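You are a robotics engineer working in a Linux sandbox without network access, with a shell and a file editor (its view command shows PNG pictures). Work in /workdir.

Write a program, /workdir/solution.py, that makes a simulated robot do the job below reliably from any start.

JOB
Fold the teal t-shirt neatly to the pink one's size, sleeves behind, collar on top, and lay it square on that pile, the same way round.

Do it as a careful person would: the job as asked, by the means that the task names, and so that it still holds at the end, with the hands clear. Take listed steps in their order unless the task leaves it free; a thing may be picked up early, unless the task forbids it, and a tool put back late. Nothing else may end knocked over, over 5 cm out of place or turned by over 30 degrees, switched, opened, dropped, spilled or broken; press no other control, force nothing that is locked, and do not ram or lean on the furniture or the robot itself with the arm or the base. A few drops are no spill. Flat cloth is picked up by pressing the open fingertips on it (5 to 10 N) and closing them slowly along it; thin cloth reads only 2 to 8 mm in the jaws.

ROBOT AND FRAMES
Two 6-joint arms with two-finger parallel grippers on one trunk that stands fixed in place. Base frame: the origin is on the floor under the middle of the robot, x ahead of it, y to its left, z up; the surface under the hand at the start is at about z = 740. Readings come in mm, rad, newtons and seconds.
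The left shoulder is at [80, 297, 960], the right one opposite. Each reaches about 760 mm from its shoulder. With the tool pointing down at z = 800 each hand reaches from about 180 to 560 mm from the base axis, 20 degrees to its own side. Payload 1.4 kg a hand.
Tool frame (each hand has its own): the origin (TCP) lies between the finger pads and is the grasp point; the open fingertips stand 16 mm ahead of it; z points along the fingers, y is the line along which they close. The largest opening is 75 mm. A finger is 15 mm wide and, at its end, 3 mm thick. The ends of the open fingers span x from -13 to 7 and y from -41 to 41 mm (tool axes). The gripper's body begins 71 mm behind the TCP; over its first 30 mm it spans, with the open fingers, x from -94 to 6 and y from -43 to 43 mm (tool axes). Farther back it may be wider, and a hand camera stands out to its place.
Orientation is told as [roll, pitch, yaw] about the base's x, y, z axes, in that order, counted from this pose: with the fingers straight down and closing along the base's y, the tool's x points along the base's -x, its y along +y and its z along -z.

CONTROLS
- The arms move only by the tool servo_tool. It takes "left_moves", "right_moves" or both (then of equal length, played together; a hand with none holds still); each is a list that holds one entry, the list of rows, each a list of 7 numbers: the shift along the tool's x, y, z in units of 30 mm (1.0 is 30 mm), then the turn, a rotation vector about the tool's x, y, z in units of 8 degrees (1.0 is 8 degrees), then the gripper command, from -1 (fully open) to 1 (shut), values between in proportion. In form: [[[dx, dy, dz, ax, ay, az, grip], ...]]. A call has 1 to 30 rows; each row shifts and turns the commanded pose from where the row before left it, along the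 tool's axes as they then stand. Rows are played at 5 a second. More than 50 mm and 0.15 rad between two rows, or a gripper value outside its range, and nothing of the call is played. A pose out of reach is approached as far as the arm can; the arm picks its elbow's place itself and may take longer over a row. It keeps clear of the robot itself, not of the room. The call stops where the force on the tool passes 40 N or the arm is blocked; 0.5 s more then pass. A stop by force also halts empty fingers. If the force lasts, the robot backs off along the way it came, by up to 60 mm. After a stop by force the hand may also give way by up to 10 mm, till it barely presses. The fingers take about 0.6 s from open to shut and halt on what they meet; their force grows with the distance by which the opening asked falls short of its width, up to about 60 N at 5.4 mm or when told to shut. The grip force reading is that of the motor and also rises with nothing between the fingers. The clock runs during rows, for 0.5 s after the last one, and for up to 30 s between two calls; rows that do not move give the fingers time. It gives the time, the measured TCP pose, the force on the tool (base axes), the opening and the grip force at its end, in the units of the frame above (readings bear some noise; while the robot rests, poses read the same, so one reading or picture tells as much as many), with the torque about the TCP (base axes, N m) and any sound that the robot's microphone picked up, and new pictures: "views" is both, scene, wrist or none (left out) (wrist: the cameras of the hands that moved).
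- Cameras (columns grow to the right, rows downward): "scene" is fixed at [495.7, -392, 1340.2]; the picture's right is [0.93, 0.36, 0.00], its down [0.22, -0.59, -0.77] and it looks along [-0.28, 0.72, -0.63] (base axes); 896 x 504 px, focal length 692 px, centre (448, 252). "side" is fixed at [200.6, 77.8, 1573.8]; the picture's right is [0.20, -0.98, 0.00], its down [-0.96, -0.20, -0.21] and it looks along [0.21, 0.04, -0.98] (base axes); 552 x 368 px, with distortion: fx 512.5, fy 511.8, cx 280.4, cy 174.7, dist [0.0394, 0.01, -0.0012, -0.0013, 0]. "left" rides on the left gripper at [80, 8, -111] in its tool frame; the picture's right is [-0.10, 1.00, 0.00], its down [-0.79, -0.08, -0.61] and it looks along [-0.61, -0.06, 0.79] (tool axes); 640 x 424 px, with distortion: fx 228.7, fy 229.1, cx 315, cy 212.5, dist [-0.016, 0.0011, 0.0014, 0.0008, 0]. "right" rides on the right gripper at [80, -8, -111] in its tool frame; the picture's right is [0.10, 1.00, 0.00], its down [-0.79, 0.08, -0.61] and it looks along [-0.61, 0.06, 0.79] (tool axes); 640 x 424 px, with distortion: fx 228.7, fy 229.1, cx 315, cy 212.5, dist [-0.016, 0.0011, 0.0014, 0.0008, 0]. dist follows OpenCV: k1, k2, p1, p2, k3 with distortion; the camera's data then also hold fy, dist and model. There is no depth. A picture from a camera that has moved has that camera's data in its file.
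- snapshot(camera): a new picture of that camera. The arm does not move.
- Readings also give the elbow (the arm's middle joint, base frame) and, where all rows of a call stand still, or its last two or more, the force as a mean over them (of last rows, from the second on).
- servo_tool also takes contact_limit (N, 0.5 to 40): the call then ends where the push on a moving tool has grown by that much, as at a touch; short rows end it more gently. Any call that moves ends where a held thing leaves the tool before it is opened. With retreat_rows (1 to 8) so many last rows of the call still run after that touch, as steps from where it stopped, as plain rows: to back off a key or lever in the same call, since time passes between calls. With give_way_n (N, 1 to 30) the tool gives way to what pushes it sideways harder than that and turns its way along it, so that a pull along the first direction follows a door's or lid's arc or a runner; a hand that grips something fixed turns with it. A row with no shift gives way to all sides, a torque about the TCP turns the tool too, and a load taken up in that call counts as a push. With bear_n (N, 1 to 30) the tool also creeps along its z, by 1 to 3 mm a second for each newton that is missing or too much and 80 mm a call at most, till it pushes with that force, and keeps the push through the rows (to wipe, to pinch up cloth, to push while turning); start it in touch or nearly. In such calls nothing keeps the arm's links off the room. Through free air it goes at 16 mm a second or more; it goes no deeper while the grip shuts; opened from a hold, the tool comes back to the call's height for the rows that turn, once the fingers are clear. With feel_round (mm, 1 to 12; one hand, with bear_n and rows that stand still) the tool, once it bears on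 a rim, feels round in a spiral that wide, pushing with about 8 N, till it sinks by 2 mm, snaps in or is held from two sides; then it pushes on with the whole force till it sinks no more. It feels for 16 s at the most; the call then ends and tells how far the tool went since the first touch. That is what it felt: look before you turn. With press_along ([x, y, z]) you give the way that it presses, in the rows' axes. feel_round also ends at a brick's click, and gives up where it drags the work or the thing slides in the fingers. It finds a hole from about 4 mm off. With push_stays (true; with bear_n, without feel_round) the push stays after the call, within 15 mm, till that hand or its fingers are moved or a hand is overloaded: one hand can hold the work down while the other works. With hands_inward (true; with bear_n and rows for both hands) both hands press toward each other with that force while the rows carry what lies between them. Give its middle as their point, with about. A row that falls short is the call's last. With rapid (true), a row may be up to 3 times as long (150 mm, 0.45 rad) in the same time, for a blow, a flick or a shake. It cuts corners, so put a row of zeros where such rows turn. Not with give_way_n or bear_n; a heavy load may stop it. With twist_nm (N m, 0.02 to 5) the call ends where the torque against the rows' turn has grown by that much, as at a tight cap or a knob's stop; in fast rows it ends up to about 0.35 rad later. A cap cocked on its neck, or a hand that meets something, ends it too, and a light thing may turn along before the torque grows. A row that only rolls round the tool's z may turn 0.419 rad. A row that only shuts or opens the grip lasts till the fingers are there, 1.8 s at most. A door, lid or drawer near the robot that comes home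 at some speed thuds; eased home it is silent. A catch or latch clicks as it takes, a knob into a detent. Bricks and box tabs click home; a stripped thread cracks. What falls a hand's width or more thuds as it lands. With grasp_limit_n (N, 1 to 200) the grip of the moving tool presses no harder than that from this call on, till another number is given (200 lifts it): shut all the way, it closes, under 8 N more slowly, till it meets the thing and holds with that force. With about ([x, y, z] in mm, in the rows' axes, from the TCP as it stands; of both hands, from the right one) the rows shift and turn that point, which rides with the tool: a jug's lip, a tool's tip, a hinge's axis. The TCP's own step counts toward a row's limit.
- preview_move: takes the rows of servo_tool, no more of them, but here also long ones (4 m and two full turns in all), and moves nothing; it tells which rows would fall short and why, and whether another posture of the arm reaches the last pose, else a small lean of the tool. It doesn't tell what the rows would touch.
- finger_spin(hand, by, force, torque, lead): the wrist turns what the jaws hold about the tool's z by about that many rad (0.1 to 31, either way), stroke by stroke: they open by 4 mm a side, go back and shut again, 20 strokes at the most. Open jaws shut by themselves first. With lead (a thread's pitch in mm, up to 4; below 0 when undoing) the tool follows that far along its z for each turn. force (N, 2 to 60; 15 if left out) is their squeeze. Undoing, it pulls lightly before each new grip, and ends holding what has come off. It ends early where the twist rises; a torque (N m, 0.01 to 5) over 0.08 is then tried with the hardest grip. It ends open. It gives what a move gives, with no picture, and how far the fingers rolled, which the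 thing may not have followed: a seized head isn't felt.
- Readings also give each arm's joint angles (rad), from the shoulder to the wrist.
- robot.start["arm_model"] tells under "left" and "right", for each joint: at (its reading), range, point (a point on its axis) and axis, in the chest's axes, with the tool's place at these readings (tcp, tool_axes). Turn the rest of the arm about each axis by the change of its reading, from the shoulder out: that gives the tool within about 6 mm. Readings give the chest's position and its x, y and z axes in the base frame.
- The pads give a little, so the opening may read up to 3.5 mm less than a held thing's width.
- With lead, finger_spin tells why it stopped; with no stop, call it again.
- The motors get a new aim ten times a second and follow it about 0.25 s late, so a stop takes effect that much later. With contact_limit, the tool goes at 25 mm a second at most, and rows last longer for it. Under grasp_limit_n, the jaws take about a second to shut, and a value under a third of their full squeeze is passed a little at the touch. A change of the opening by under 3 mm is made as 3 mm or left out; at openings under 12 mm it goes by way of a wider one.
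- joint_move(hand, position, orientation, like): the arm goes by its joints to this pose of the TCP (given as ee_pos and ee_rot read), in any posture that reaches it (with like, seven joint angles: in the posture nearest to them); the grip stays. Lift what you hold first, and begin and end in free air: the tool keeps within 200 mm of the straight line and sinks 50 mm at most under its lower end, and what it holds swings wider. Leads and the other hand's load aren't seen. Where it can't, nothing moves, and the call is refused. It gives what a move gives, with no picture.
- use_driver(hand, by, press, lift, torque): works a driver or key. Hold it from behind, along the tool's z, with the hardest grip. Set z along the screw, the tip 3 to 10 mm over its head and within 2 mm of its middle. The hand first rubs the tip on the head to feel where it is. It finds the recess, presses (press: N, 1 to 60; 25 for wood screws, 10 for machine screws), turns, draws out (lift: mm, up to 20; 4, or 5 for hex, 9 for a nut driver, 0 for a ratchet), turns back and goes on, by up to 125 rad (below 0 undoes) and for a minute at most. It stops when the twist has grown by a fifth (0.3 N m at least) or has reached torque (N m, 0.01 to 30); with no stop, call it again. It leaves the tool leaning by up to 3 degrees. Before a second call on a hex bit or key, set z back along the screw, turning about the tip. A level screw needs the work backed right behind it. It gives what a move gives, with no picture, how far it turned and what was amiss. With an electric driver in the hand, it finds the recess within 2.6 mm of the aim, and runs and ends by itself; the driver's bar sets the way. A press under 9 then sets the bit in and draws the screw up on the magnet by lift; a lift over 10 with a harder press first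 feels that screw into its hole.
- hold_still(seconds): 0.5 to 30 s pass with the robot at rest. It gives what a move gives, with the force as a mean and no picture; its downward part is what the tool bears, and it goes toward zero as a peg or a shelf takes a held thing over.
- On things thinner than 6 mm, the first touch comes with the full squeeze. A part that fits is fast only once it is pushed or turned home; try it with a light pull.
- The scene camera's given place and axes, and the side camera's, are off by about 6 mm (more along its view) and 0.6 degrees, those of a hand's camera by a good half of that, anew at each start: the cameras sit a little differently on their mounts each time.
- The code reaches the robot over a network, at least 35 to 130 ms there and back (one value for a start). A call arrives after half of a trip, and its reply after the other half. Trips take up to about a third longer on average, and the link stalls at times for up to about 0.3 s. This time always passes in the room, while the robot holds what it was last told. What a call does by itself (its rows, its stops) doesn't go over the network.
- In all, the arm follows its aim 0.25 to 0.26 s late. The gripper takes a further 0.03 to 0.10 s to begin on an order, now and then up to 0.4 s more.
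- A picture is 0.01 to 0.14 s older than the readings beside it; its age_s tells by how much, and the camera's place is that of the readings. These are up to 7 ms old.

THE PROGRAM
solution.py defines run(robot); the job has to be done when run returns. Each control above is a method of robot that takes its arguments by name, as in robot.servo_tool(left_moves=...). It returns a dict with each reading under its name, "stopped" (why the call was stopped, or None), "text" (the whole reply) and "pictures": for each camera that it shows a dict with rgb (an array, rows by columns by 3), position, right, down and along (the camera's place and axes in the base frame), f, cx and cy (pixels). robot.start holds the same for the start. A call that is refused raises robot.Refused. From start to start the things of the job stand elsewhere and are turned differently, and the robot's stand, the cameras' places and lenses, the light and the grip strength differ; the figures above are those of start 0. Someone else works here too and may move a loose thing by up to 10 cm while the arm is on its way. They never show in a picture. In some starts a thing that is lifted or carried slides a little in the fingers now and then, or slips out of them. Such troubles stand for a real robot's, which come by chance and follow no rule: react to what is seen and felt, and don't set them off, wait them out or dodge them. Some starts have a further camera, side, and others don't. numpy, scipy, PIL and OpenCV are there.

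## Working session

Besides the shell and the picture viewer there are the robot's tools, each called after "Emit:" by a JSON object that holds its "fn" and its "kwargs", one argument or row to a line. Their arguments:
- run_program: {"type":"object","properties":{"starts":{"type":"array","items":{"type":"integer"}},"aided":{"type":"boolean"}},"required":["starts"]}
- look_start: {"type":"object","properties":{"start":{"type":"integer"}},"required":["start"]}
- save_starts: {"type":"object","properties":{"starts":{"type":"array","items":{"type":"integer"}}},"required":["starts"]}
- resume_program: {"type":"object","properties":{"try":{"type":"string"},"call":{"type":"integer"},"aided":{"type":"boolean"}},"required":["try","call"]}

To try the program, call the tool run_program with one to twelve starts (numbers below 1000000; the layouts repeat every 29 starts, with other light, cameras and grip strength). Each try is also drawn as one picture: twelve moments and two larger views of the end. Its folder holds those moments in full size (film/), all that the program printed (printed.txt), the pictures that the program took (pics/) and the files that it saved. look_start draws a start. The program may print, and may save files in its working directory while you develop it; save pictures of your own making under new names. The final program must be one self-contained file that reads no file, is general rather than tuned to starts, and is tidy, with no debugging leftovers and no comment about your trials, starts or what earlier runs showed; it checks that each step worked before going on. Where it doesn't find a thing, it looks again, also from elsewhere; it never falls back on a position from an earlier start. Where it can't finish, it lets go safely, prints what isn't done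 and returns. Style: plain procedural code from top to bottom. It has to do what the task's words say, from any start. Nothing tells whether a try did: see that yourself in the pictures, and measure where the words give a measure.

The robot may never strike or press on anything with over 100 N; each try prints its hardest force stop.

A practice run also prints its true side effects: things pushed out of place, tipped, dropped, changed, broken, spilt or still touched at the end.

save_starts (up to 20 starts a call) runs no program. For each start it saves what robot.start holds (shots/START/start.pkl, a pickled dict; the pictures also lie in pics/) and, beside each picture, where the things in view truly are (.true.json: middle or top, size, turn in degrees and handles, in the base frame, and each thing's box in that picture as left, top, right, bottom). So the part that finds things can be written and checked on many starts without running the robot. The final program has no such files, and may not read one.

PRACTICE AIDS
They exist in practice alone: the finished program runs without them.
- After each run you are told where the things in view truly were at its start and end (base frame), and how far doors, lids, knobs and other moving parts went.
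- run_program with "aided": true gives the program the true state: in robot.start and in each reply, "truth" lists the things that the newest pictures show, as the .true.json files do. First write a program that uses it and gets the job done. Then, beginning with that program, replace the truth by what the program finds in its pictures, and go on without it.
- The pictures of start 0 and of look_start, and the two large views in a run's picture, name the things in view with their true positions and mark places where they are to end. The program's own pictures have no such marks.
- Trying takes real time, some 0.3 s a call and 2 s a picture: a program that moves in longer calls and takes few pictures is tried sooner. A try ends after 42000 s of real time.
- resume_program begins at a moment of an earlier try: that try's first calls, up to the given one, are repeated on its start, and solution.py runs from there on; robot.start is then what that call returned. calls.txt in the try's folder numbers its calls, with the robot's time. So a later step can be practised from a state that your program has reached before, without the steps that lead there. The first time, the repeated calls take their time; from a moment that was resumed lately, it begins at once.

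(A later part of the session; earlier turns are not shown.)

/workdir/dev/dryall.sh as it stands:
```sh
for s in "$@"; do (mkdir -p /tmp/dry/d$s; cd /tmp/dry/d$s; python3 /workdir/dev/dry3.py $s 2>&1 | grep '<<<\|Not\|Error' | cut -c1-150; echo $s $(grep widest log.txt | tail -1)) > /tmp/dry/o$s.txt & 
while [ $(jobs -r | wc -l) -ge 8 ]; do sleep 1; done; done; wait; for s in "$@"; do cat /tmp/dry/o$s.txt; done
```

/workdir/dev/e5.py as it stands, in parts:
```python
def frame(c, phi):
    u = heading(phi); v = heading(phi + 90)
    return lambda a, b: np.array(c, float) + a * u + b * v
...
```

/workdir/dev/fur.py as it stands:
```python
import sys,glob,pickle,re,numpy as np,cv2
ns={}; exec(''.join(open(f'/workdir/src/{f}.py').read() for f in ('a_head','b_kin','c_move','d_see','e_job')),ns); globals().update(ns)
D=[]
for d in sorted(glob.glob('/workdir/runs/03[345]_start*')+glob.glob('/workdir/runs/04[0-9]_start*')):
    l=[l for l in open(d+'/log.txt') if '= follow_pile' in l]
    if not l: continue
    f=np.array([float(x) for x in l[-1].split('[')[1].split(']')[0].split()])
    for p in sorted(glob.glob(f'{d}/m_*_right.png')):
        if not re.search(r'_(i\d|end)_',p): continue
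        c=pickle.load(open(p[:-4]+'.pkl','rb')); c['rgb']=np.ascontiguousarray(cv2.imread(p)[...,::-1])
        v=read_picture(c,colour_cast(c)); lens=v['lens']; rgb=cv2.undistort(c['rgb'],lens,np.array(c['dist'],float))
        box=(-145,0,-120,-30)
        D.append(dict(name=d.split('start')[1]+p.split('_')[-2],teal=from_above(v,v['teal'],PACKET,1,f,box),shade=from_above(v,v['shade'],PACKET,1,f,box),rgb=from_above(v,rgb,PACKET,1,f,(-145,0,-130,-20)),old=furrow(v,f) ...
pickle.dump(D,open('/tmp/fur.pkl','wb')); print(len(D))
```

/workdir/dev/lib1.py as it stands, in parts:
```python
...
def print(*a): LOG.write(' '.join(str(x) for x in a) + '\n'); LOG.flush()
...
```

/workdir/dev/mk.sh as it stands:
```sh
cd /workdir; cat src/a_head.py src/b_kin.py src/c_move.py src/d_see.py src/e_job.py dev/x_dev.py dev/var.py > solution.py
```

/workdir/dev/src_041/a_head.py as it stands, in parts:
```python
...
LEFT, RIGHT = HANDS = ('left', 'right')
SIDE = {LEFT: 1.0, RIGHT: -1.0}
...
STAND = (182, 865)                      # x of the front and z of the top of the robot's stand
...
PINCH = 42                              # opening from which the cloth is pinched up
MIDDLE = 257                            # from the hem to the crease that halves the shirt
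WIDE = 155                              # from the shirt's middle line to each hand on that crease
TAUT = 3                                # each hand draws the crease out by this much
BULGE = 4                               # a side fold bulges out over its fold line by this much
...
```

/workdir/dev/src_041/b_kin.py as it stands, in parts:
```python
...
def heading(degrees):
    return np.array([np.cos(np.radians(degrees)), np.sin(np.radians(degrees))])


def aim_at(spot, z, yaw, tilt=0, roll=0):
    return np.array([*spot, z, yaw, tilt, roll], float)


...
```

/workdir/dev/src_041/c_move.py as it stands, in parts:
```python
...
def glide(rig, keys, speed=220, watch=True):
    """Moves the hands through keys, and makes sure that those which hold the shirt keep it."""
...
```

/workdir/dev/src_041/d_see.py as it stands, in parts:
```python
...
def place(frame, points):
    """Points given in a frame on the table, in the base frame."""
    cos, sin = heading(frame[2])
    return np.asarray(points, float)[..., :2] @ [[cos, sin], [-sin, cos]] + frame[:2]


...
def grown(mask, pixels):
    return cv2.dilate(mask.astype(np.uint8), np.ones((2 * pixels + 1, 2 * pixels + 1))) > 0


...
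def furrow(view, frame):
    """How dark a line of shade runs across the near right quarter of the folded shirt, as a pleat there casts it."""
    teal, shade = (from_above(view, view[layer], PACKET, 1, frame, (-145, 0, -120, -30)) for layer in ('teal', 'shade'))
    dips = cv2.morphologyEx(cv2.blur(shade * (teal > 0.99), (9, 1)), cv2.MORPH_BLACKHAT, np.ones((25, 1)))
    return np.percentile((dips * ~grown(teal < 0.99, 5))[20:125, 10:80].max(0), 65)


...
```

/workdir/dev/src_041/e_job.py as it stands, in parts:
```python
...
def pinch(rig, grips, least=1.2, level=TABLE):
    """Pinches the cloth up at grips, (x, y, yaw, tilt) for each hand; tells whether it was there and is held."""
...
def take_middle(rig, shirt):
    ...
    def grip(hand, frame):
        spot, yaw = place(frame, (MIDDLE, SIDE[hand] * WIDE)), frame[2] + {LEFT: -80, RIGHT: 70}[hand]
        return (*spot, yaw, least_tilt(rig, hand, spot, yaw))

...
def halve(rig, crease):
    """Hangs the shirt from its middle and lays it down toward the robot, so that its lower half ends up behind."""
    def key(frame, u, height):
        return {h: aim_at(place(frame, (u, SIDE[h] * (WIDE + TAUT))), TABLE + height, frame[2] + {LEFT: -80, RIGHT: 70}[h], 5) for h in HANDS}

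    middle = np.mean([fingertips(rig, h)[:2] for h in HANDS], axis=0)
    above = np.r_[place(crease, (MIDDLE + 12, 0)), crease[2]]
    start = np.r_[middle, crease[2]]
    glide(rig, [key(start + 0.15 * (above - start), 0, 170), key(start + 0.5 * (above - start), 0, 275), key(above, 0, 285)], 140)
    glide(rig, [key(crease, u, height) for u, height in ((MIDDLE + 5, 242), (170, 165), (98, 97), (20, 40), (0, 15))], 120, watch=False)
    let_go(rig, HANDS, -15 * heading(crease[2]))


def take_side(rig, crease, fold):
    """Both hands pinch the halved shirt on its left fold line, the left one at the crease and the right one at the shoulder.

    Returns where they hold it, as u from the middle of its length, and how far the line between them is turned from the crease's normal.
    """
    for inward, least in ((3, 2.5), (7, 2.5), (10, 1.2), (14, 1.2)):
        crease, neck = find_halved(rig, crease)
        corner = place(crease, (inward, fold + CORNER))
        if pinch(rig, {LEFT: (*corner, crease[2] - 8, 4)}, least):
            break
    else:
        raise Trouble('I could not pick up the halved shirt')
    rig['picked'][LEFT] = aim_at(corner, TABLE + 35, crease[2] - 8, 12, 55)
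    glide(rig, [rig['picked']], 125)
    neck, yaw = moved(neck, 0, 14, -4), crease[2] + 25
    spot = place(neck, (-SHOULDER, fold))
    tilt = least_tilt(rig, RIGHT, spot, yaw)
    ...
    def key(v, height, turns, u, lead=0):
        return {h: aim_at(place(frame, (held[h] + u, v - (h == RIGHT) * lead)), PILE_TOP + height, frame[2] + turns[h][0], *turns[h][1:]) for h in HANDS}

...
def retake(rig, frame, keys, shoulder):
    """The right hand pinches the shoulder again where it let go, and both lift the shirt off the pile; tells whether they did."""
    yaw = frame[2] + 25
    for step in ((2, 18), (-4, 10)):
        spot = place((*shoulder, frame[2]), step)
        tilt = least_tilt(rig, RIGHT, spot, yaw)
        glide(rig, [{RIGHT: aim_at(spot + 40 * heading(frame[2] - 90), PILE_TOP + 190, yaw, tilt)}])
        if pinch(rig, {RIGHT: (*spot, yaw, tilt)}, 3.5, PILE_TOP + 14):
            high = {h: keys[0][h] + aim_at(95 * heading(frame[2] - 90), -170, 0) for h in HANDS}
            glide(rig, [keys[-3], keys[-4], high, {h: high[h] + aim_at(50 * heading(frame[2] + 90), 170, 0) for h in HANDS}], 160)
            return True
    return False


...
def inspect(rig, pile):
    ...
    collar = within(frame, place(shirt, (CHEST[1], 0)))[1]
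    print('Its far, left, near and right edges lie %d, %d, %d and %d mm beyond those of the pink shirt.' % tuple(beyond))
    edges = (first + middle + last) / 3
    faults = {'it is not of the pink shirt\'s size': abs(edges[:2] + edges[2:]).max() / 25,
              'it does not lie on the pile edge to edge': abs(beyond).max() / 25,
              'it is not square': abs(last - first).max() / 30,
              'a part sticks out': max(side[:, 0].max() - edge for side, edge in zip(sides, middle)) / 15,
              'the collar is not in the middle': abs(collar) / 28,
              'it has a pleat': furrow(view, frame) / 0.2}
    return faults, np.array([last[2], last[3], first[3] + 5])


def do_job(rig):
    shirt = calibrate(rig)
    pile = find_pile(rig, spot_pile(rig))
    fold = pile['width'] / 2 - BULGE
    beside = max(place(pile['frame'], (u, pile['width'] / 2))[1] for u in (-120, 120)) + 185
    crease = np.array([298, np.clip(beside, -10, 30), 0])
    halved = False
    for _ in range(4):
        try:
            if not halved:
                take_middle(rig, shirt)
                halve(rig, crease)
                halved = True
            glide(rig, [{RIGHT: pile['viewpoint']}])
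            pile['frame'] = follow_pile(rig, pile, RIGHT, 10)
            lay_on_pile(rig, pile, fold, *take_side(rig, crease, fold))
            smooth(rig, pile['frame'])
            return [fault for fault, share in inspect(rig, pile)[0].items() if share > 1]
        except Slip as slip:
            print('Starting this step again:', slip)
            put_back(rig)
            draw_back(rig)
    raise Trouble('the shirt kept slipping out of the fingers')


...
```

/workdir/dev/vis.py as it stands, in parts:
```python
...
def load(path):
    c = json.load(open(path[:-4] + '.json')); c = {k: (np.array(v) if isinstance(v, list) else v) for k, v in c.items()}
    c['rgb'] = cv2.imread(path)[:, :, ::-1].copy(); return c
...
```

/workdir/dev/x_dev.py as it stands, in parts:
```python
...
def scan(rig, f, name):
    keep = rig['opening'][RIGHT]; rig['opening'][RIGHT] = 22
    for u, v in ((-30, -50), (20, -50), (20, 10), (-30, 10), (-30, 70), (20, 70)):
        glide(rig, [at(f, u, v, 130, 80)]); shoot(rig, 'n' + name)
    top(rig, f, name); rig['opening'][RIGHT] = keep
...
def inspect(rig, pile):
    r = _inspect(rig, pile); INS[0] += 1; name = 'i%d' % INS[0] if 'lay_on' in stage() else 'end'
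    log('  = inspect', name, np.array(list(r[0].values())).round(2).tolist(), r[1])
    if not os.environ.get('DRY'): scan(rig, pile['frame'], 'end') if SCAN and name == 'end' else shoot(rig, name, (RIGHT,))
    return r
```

View /tmp/a.png

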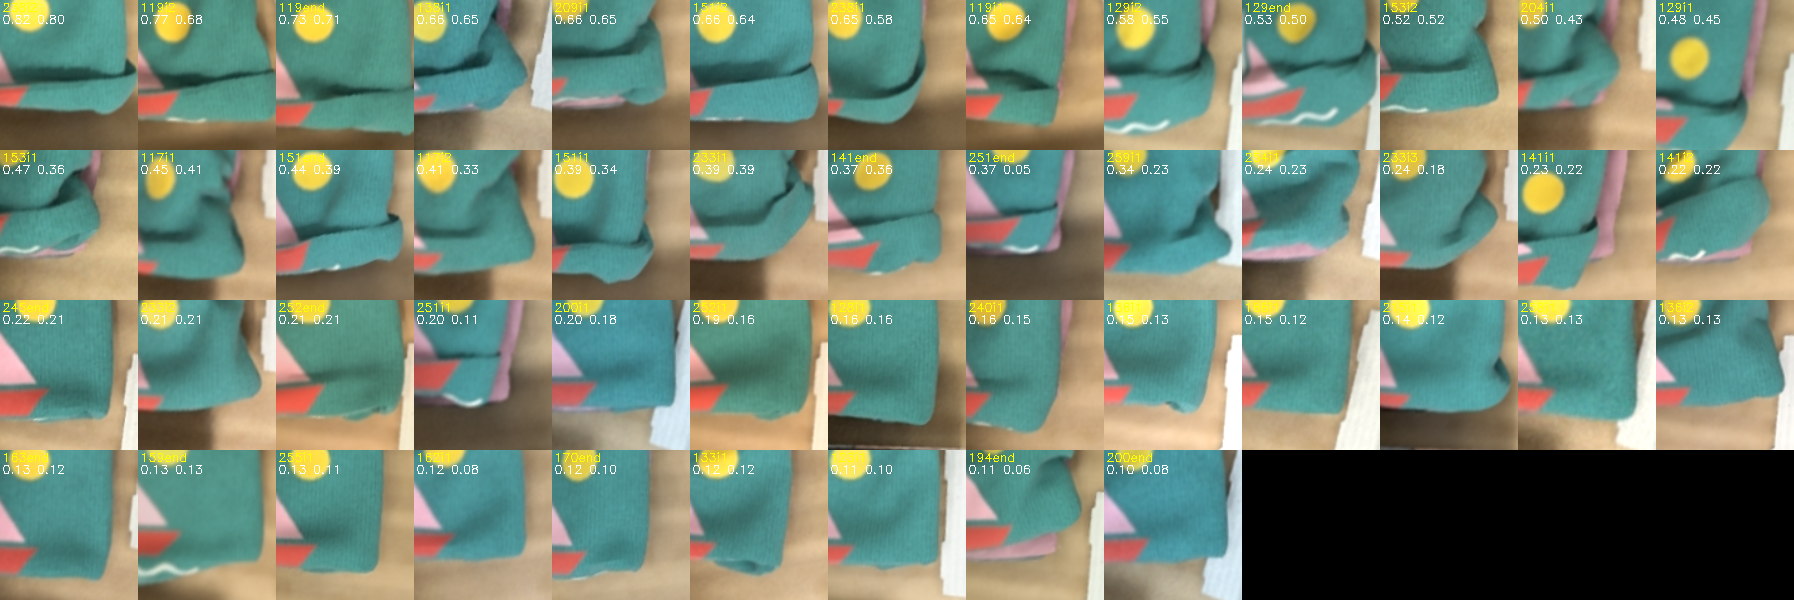

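```bash
cd /workdir; cat > dev/fur3.py <<'E'
import pickle,numpy as np,cv2,sys
D=pickle.load(open('/tmp/fur.pkl','rb'))
P='238i2 119i2 119end 138i1 209i1 151i2 238i1 119i1 129i2 129end 153i2 204i1 129i1 153i1 117i1 151end 117i2 151i1 233i1 141end 251end 259i1 254i1 141i1 141i2 251i1'.split()
def new(teal,shade,k,pc,e,bl):
    cloth = cv2.morphologyEx(teal, cv2.MORPH_CLOSE, np.ones((9, 1))) > 0.99
    dips = cv2.morphologyEx(cv2.blur(np.minimum(shade, np.percentile(shade[teal > 0.99], 90)) * cloth, (bl, 1)), cv2.MORPH_BLACKHAT, np.ones((k, 1)))
    near = cv2.erode(cloth.astype(np.uint8), np.ones(e)) > 0
    return np.percentile((dips * near)[20:125, 10:80].max(0), pc)
for k in (13,17,25):
  for pc in (70,80,88):
    for e,bl in (((17,7),9),((17,5),5)):
        s={d['name']:new(d['teal'],d['shade'],k,pc,e,bl) for d in D}
        a=sorted((v,n) for n,v in s.items() if n in P)[:4]; b=sorted(((v,n) for n,v in s.items() if n not in P),reverse=True)[:5]
        print(k,pc,bl,' '.join('%s %.2f'%(n,v) for v,n in a),'|',' '.join('%s %.2f'%(n,v) for v,n in b))
E
python3 dev/fur3.py
```

```text
13 70 9 254i1 0.14 259i1 0.15 141i2 0.17 251i1 0.18 | 233i3 0.14 252end 0.12 245end 0.09 136i2 0.09 200i1 0.08
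13 70 5 254i1 0.14 259i1 0.15 251i1 0.18 141i2 0.19 | 233i3 0.15 252end 0.13 136i2 0.11 245end 0.09 200i1 0.09
13 80 9 254i1 0.17 141i2 0.20 251i1 0.21 141i1 0.23 | 233i3 0.17 252end 0.14 233i2 0.13 240i1 0.11 136i2 0.10
13 80 5 254i1 0.17 259i1 0.20 141i2 0.22 251i1 0.22 | 233i3 0.19 252end 0.15 136i2 0.13 240i1 0.12 233i2 0.10
13 88 9 254i1 0.18 141i2 0.23 141i1 0.30 151i1 0.31 | 233i3 0.19 233i2 0.19 194end 0.18 252end 0.18 194i1 0.14
13 88 5 254i1 0.19 141i2 0.24 141i1 0.30 259i1 0.32 | 233i3 0.21 252end 0.18 194end 0.17 136i2 0.17 233i2 0.16
17 70 9 254i1 0.19 251i1 0.20 141i2 0.20 141i1 0.22 | 233i3 0.18 252end 0.17 200i1 0.13 245end 0.13 240i1 0.12
17 70 5 254i1 0.19 251i1 0.19 259i1 0.21 141i1 0.22 | 233i3 0.21 252end 0.17 200i1 0.13 136i2 0.13 245end 0.13
17 80 9 254i1 0.22 251i1 0.22 141i2 0.22 141i1 0.25 | 233i3 0.23 252end 0.19 233i2 0.18 240i1 0.16 200i1 0.14
17 80 5 254i1 0.22 251i1 0.23 141i1 0.23 141i2 0.24 | 233i3 0.25 252end 0.20 240i1 0.16 136i2 0.15 200i1 0.14
17 88 9 254i1 0.23 141i2 0.25 251i1 0.33 233i1 0.40 | 233i3 0.25 233i2 0.24 252end 0.22 194end 0.20 240i1 0.18
17 88 5 254i1 0.24 141i2 0.26 141i1 0.34 251i1 0.35 | 233i3 0.27 252end 0.23 233i2 0.23 240i1 0.18 194end 0.18
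25 70 9 251i1 0.20 141i2 0.22 141i1 0.23 254i1 0.24 | 233i3 0.24 245end 0.22 233i2 0.21 252end 0.21 200i1 0.20
25 70 5 251i1 0.20 141i1 0.23 141i2 0.25 254i1 0.25 | 233i3 0.27 245end 0.22 252end 0.21 233i2 0.21 200i1 0.20
25 80 9 251i1 0.23 141i2 0.25 254i1 0.25 141i1 0.28 | 233i3 0.31 252end 0.23 233i2 0.23 245end 0.22 200i1 0.21
25 80 5 251i1 0.24 141i1 0.25 254i1 0.26 141i2 0.27 | 233i3 0.34 252end 0.24 233i2 0.22 245end 0.22 200i1 0.21
25 88 9 141i2 0.27 254i1 0.28 251i1 0.36 141i1 0.43 | 233i3 0.33 194end 0.30 233i2 0.30 252end 0.28 194i1 0.25
25 88 5 254i1 0.27 141i2 0.28 141i1 0.37 251i1 0.37 | 233i3 0.36 194end 0.29 252end 0.29 233i2 0.27 194i1 0.26
```

```bash
cd /workdir; python3 - <<'E'
import re
def sub(f,a,b):
    s=open(f).read(); assert s.count(a)==1,(f,a); open(f,'w').write(s.replace(a,b))
sub('src/a_head.py',"""MIDDLE = 257                            # from the hem to the crease that halves the shirt
""","""MIDDLE = 257                            # from the hem to the crease that halves the shirt
ASKEW = {LEFT: -5, RIGHT: 0}            # how much farther from the hem each hand pinches, for a crease that comes out square
""")
sub('src/e_job.py',"place(frame, (MIDDLE, SIDE[hand] * WIDE))","place(frame, (MIDDLE + ASKEW[hand], SIDE[hand] * WIDE))")
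sub('src/e_job.py',"place(crease, (MIDDLE + 12, 0))","place(crease, (MIDDLE + 2, 0))")
sub('src/e_job.py',"""    glide(rig, [key(crease, u, height) for u, height in ((MIDDLE + 5, 242), (170, 165), (98, 97), (20, 40), (0, 15))], 120, watch=False)
""","""    for way in (((MIDDLE - 5, 242), (160, 165)), ((96, 97), (20, 40), (0, 15))):
        glide(rig, [key(crease, u, height) for u, height in way], 120, watch=False)
""")
sub('src/e_job.py',"np.array([298, np.clip","np.array([308, np.clip")
sub('src/e_job.py',"""        if pinch(rig, {LEFT: (*corner, crease[2] - 8, 4)}, least):""","""        if pinch(rig, {LEFT: (*corner, crease[2] - 8, min(4, 0.45 * (corner[0] - STAND[0] - 95)))}, least):""")
sub('src/e_job.py',"""            glide(rig, [keys[-3], keys[-4], high, {h: high[h] + aim_at(50 * heading(frame[2] + 90), 170, 0) for h in HANDS}], 160)
""","""            clear = [{h: high[h] + aim_at(v * heading(frame[2] + 90), 170, 0) for h in HANDS} for v in (50, 190)]
            glide(rig, [keys[-3], keys[-4], high, *clear], 160)
""")
sub('src/d_see.py',"""    dips = cv2.morphologyEx(cv2.blur(shade * (teal > 0.99), (9, 1)), cv2.MORPH_BLACKHAT, np.ones((25, 1)))
    return np.percentile((dips * ~grown(teal < 0.99, 5))[20:125, 10:80].max(0), 65)
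""","""    cloth = (cv2.morphologyEx(teal, cv2.MORPH_CLOSE, np.ones((9, 1))) > 0.99).astype(np.uint8)
    shade = cv2.blur(np.minimum(shade, np.percentile(shade, 80)) * cloth, (9, 1))
    dips = cv2.morphologyEx(shade, cv2.MORPH_BLACKHAT, np.ones((15, 1))) * cv2.erode(cloth, np.ones((17, 7)))
    return np.percentile(dips[20:125, 10:80].max(0), 82)
""")
sub('src/e_job.py',"furrow(view, frame) / 0.2}","furrow(view, frame) / 0.18}")
E
python3 dev/fur.py; python3 - <<'E'
import pickle
D=pickle.load(open('/tmp/fur.pkl','rb'))
P='238i2 119i2 119end 138i1 209i1 151i2 238i1 119i1 129i2 129end 153i2 204i1 129i1 153i1 117i1 151end 117i2 151i1 233i1 141end 251end 259i1 254i1 141i1 141i2 251i1'.split()
s={d['name']:d['old'] for d in D}
a=sorted((v,n) for n,v in s.items() if n in P)[:7]; b=sorted(((v,n) for n,v in s.items() if n not in P),reverse=True)[:8]
print(' '.join('%s %.2f'%(n,v) for v,n in a),'|',' '.join('%s %.2f'%(n,v) for v,n in b))
E
bash dev/mk.sh; bash dev/dryall.sh 12 27 2 19 | cut -c1-140; grep -n "FORCE\|retake" dev/*.py | head
```

```text
127
254i1 0.20 141i2 0.22 251i1 0.24 141i1 0.26 259i1 0.31 151i2 0.36 233i1 0.36 | 233i3 0.21 233i2 0.18 252end 0.18 240i1 0.15 254end 0.12 200i1 0.12 245end 0.12 194end 0.11
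12 = widest_swing -87.0 [-30, -30, -30, -30, -30, -26, -28, 0, 0] draw (0,) trim [0. 0. 0.]
27 = widest_swing -87.0 [-20, -24, -26, -24, -16, 10, 6, 0, 0] draw (0,) trim [1.1 0. 0. ]
2 = widest_swing -79.0 [-30, -30, -30, -30, -30, -6, -8, 0, 0] draw (0,) trim [0.4 0. 0. ]
19 = widest_swing -87.0 [-26, -26, -30, -30, -30, -24, -24, 0, 0] draw (0,) trim [-0.8 0. 0. ]
dev/solution_035dev.py:772:def retake(rig, frame, keys, shoulder):
dev/solution_035dev.py:808:        if max(faults.values()) <= 1 or not retake(rig, frame, keys, shoulder):
```

```bash
cd /workdir; python3 - <<'E'
s=open('dev/x_dev.py').read()
s=s.replace("    if not os.environ.get('DRY'): scan(","    if os.environ.get('FORCE') and name in ('i1', 'i2'): r[0]['it has a pleat'] = 2\n    if not os.environ.get('DRY'): scan(")
open('dev/x_dev.py','w').write(s)
E
bash dev/mk.sh; FORCE=1 bash dev/dryall.sh 12 27 2 19 13 1 26 17 | cut -c1-140; grep 'retake  \|lay_on_pile   ' /tmp/dry/d12/log.txt | cut -c1-100 | sed -n 9,22p
```

```text
12 = widest_swing -65.0 [-30, -30, -30, -30, -30, -30, -30, 0, 0] draw (32,) trim [ 8.4 -22. -20. ]
27 = widest_swing -65.0 [-26, -28, -30, -24, -14, 2, 0, 0, 0] draw (32,) trim [ 8.3 -22. -22. ]
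2 = widest_swing -65.0 [-30, -30, -30, -30, -30, -10, -12, 0, 0] draw (32,) trim [ 9.2 -22. -21.8]
19 = widest_swing -65.0 [-28, -28, -30, -30, -30, -26, -28, 0, 0] draw (32,) trim [ 7.7 -22. -20.5]
13 = widest_swing -65.0 [-26, -30, -30, -26, -14, 4, 4, 0, 0] draw (32,) trim [ 7. -22. -20.3]
1 = widest_swing -65.0 [-30, -30, -30, -30, -30, -12, -14, 0, 0] draw (32,) trim [ 7.1 -22. -20. ]
26 = widest_swing -65.0 [-30, -30, -30, -30, -30, -12, -14, 0, 0] draw (32,) trim [ 9.6 -22. -19.1]
17 = widest_swing -65.0 [-14, -16, -20, -16, -10, 2, 0, 2, 2] draw (32,) trim [ 7.7 -22. -17.8]
100 lay_on_pile/retake         t=150.0 l [ 210.7  -62.  1181. ] [-83.   4. -30.] F [ 0.  0. -0.] w 5
100 lay_on_pile/retake         t=150.0 r [ 390.7  -62.  1181. ] [ 24. -50.   7.] F [0. 0. 0.] w 5 0.
101 lay_on_pile                t=151.6 l [ 188. -157. 1181.] [-83.   4. -30.] F [ 0.  0. -0.] w 5 0.
101 lay_on_pile                t=151.6 r [ 368. -157. 1181.] [ 24. -50.   7.] F [0. 0. 0.] w 5 0.1  
102 lay_on_pile                t=155.8 l [ 214.9 -361.   989. ] [-90.   0. -30.] F [ 0.  0. -0.] w 5
102 lay_on_pile                t=155.8 r [ 394.9 -378.   989. ] [  7. -56.  12.] F [0. 0. 0.] w 5 0.
103 lay_on_pile                t=159.6 l [ 202.7 -202.   799. ] [-38.   7. -13.] F [ 0.  0. -0.] w 5
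103 lay_on_pile                t=159.6 r [ 382.7 -202.   799. ] [ 10. -12.  23.] F [0. 0. 0.] w 5 0.
104 lay_on_pile                t=161.0 l [ 202.7 -202.   802. ] [-53.   5.  -5.] F [ 0.  0. -0.] w 5
111 lay_on_pile/retake         t=170.0 r [ 384.7 -224.   971. ] [ 0.  0. 25.] F [0. 0. 0.] w 22.0 0.
120 lay_on_pile/retake         t=185.2 l [ 188.  -62. 1181.] [-83.   4. -30.] F [ 0.  0. -0.] w 5 0.
120 lay_on_pile/retake         t=185.2 r [ 368.  -62. 1181.] [ 24. -50.   7.] F [0. 0. 0.] w 5 0.1  
121 lay_on_pile                t=186.8 l [ 188. -157. 1181.] [-83.   4. -30.] F [ 0.  0. -0.] w 5 0.
121 lay_on_pile                t=186.8 r [ 368. -157. 1181.] [ 24. -50.   7.] F [0. 0. 0.] w 5 0.1  
```

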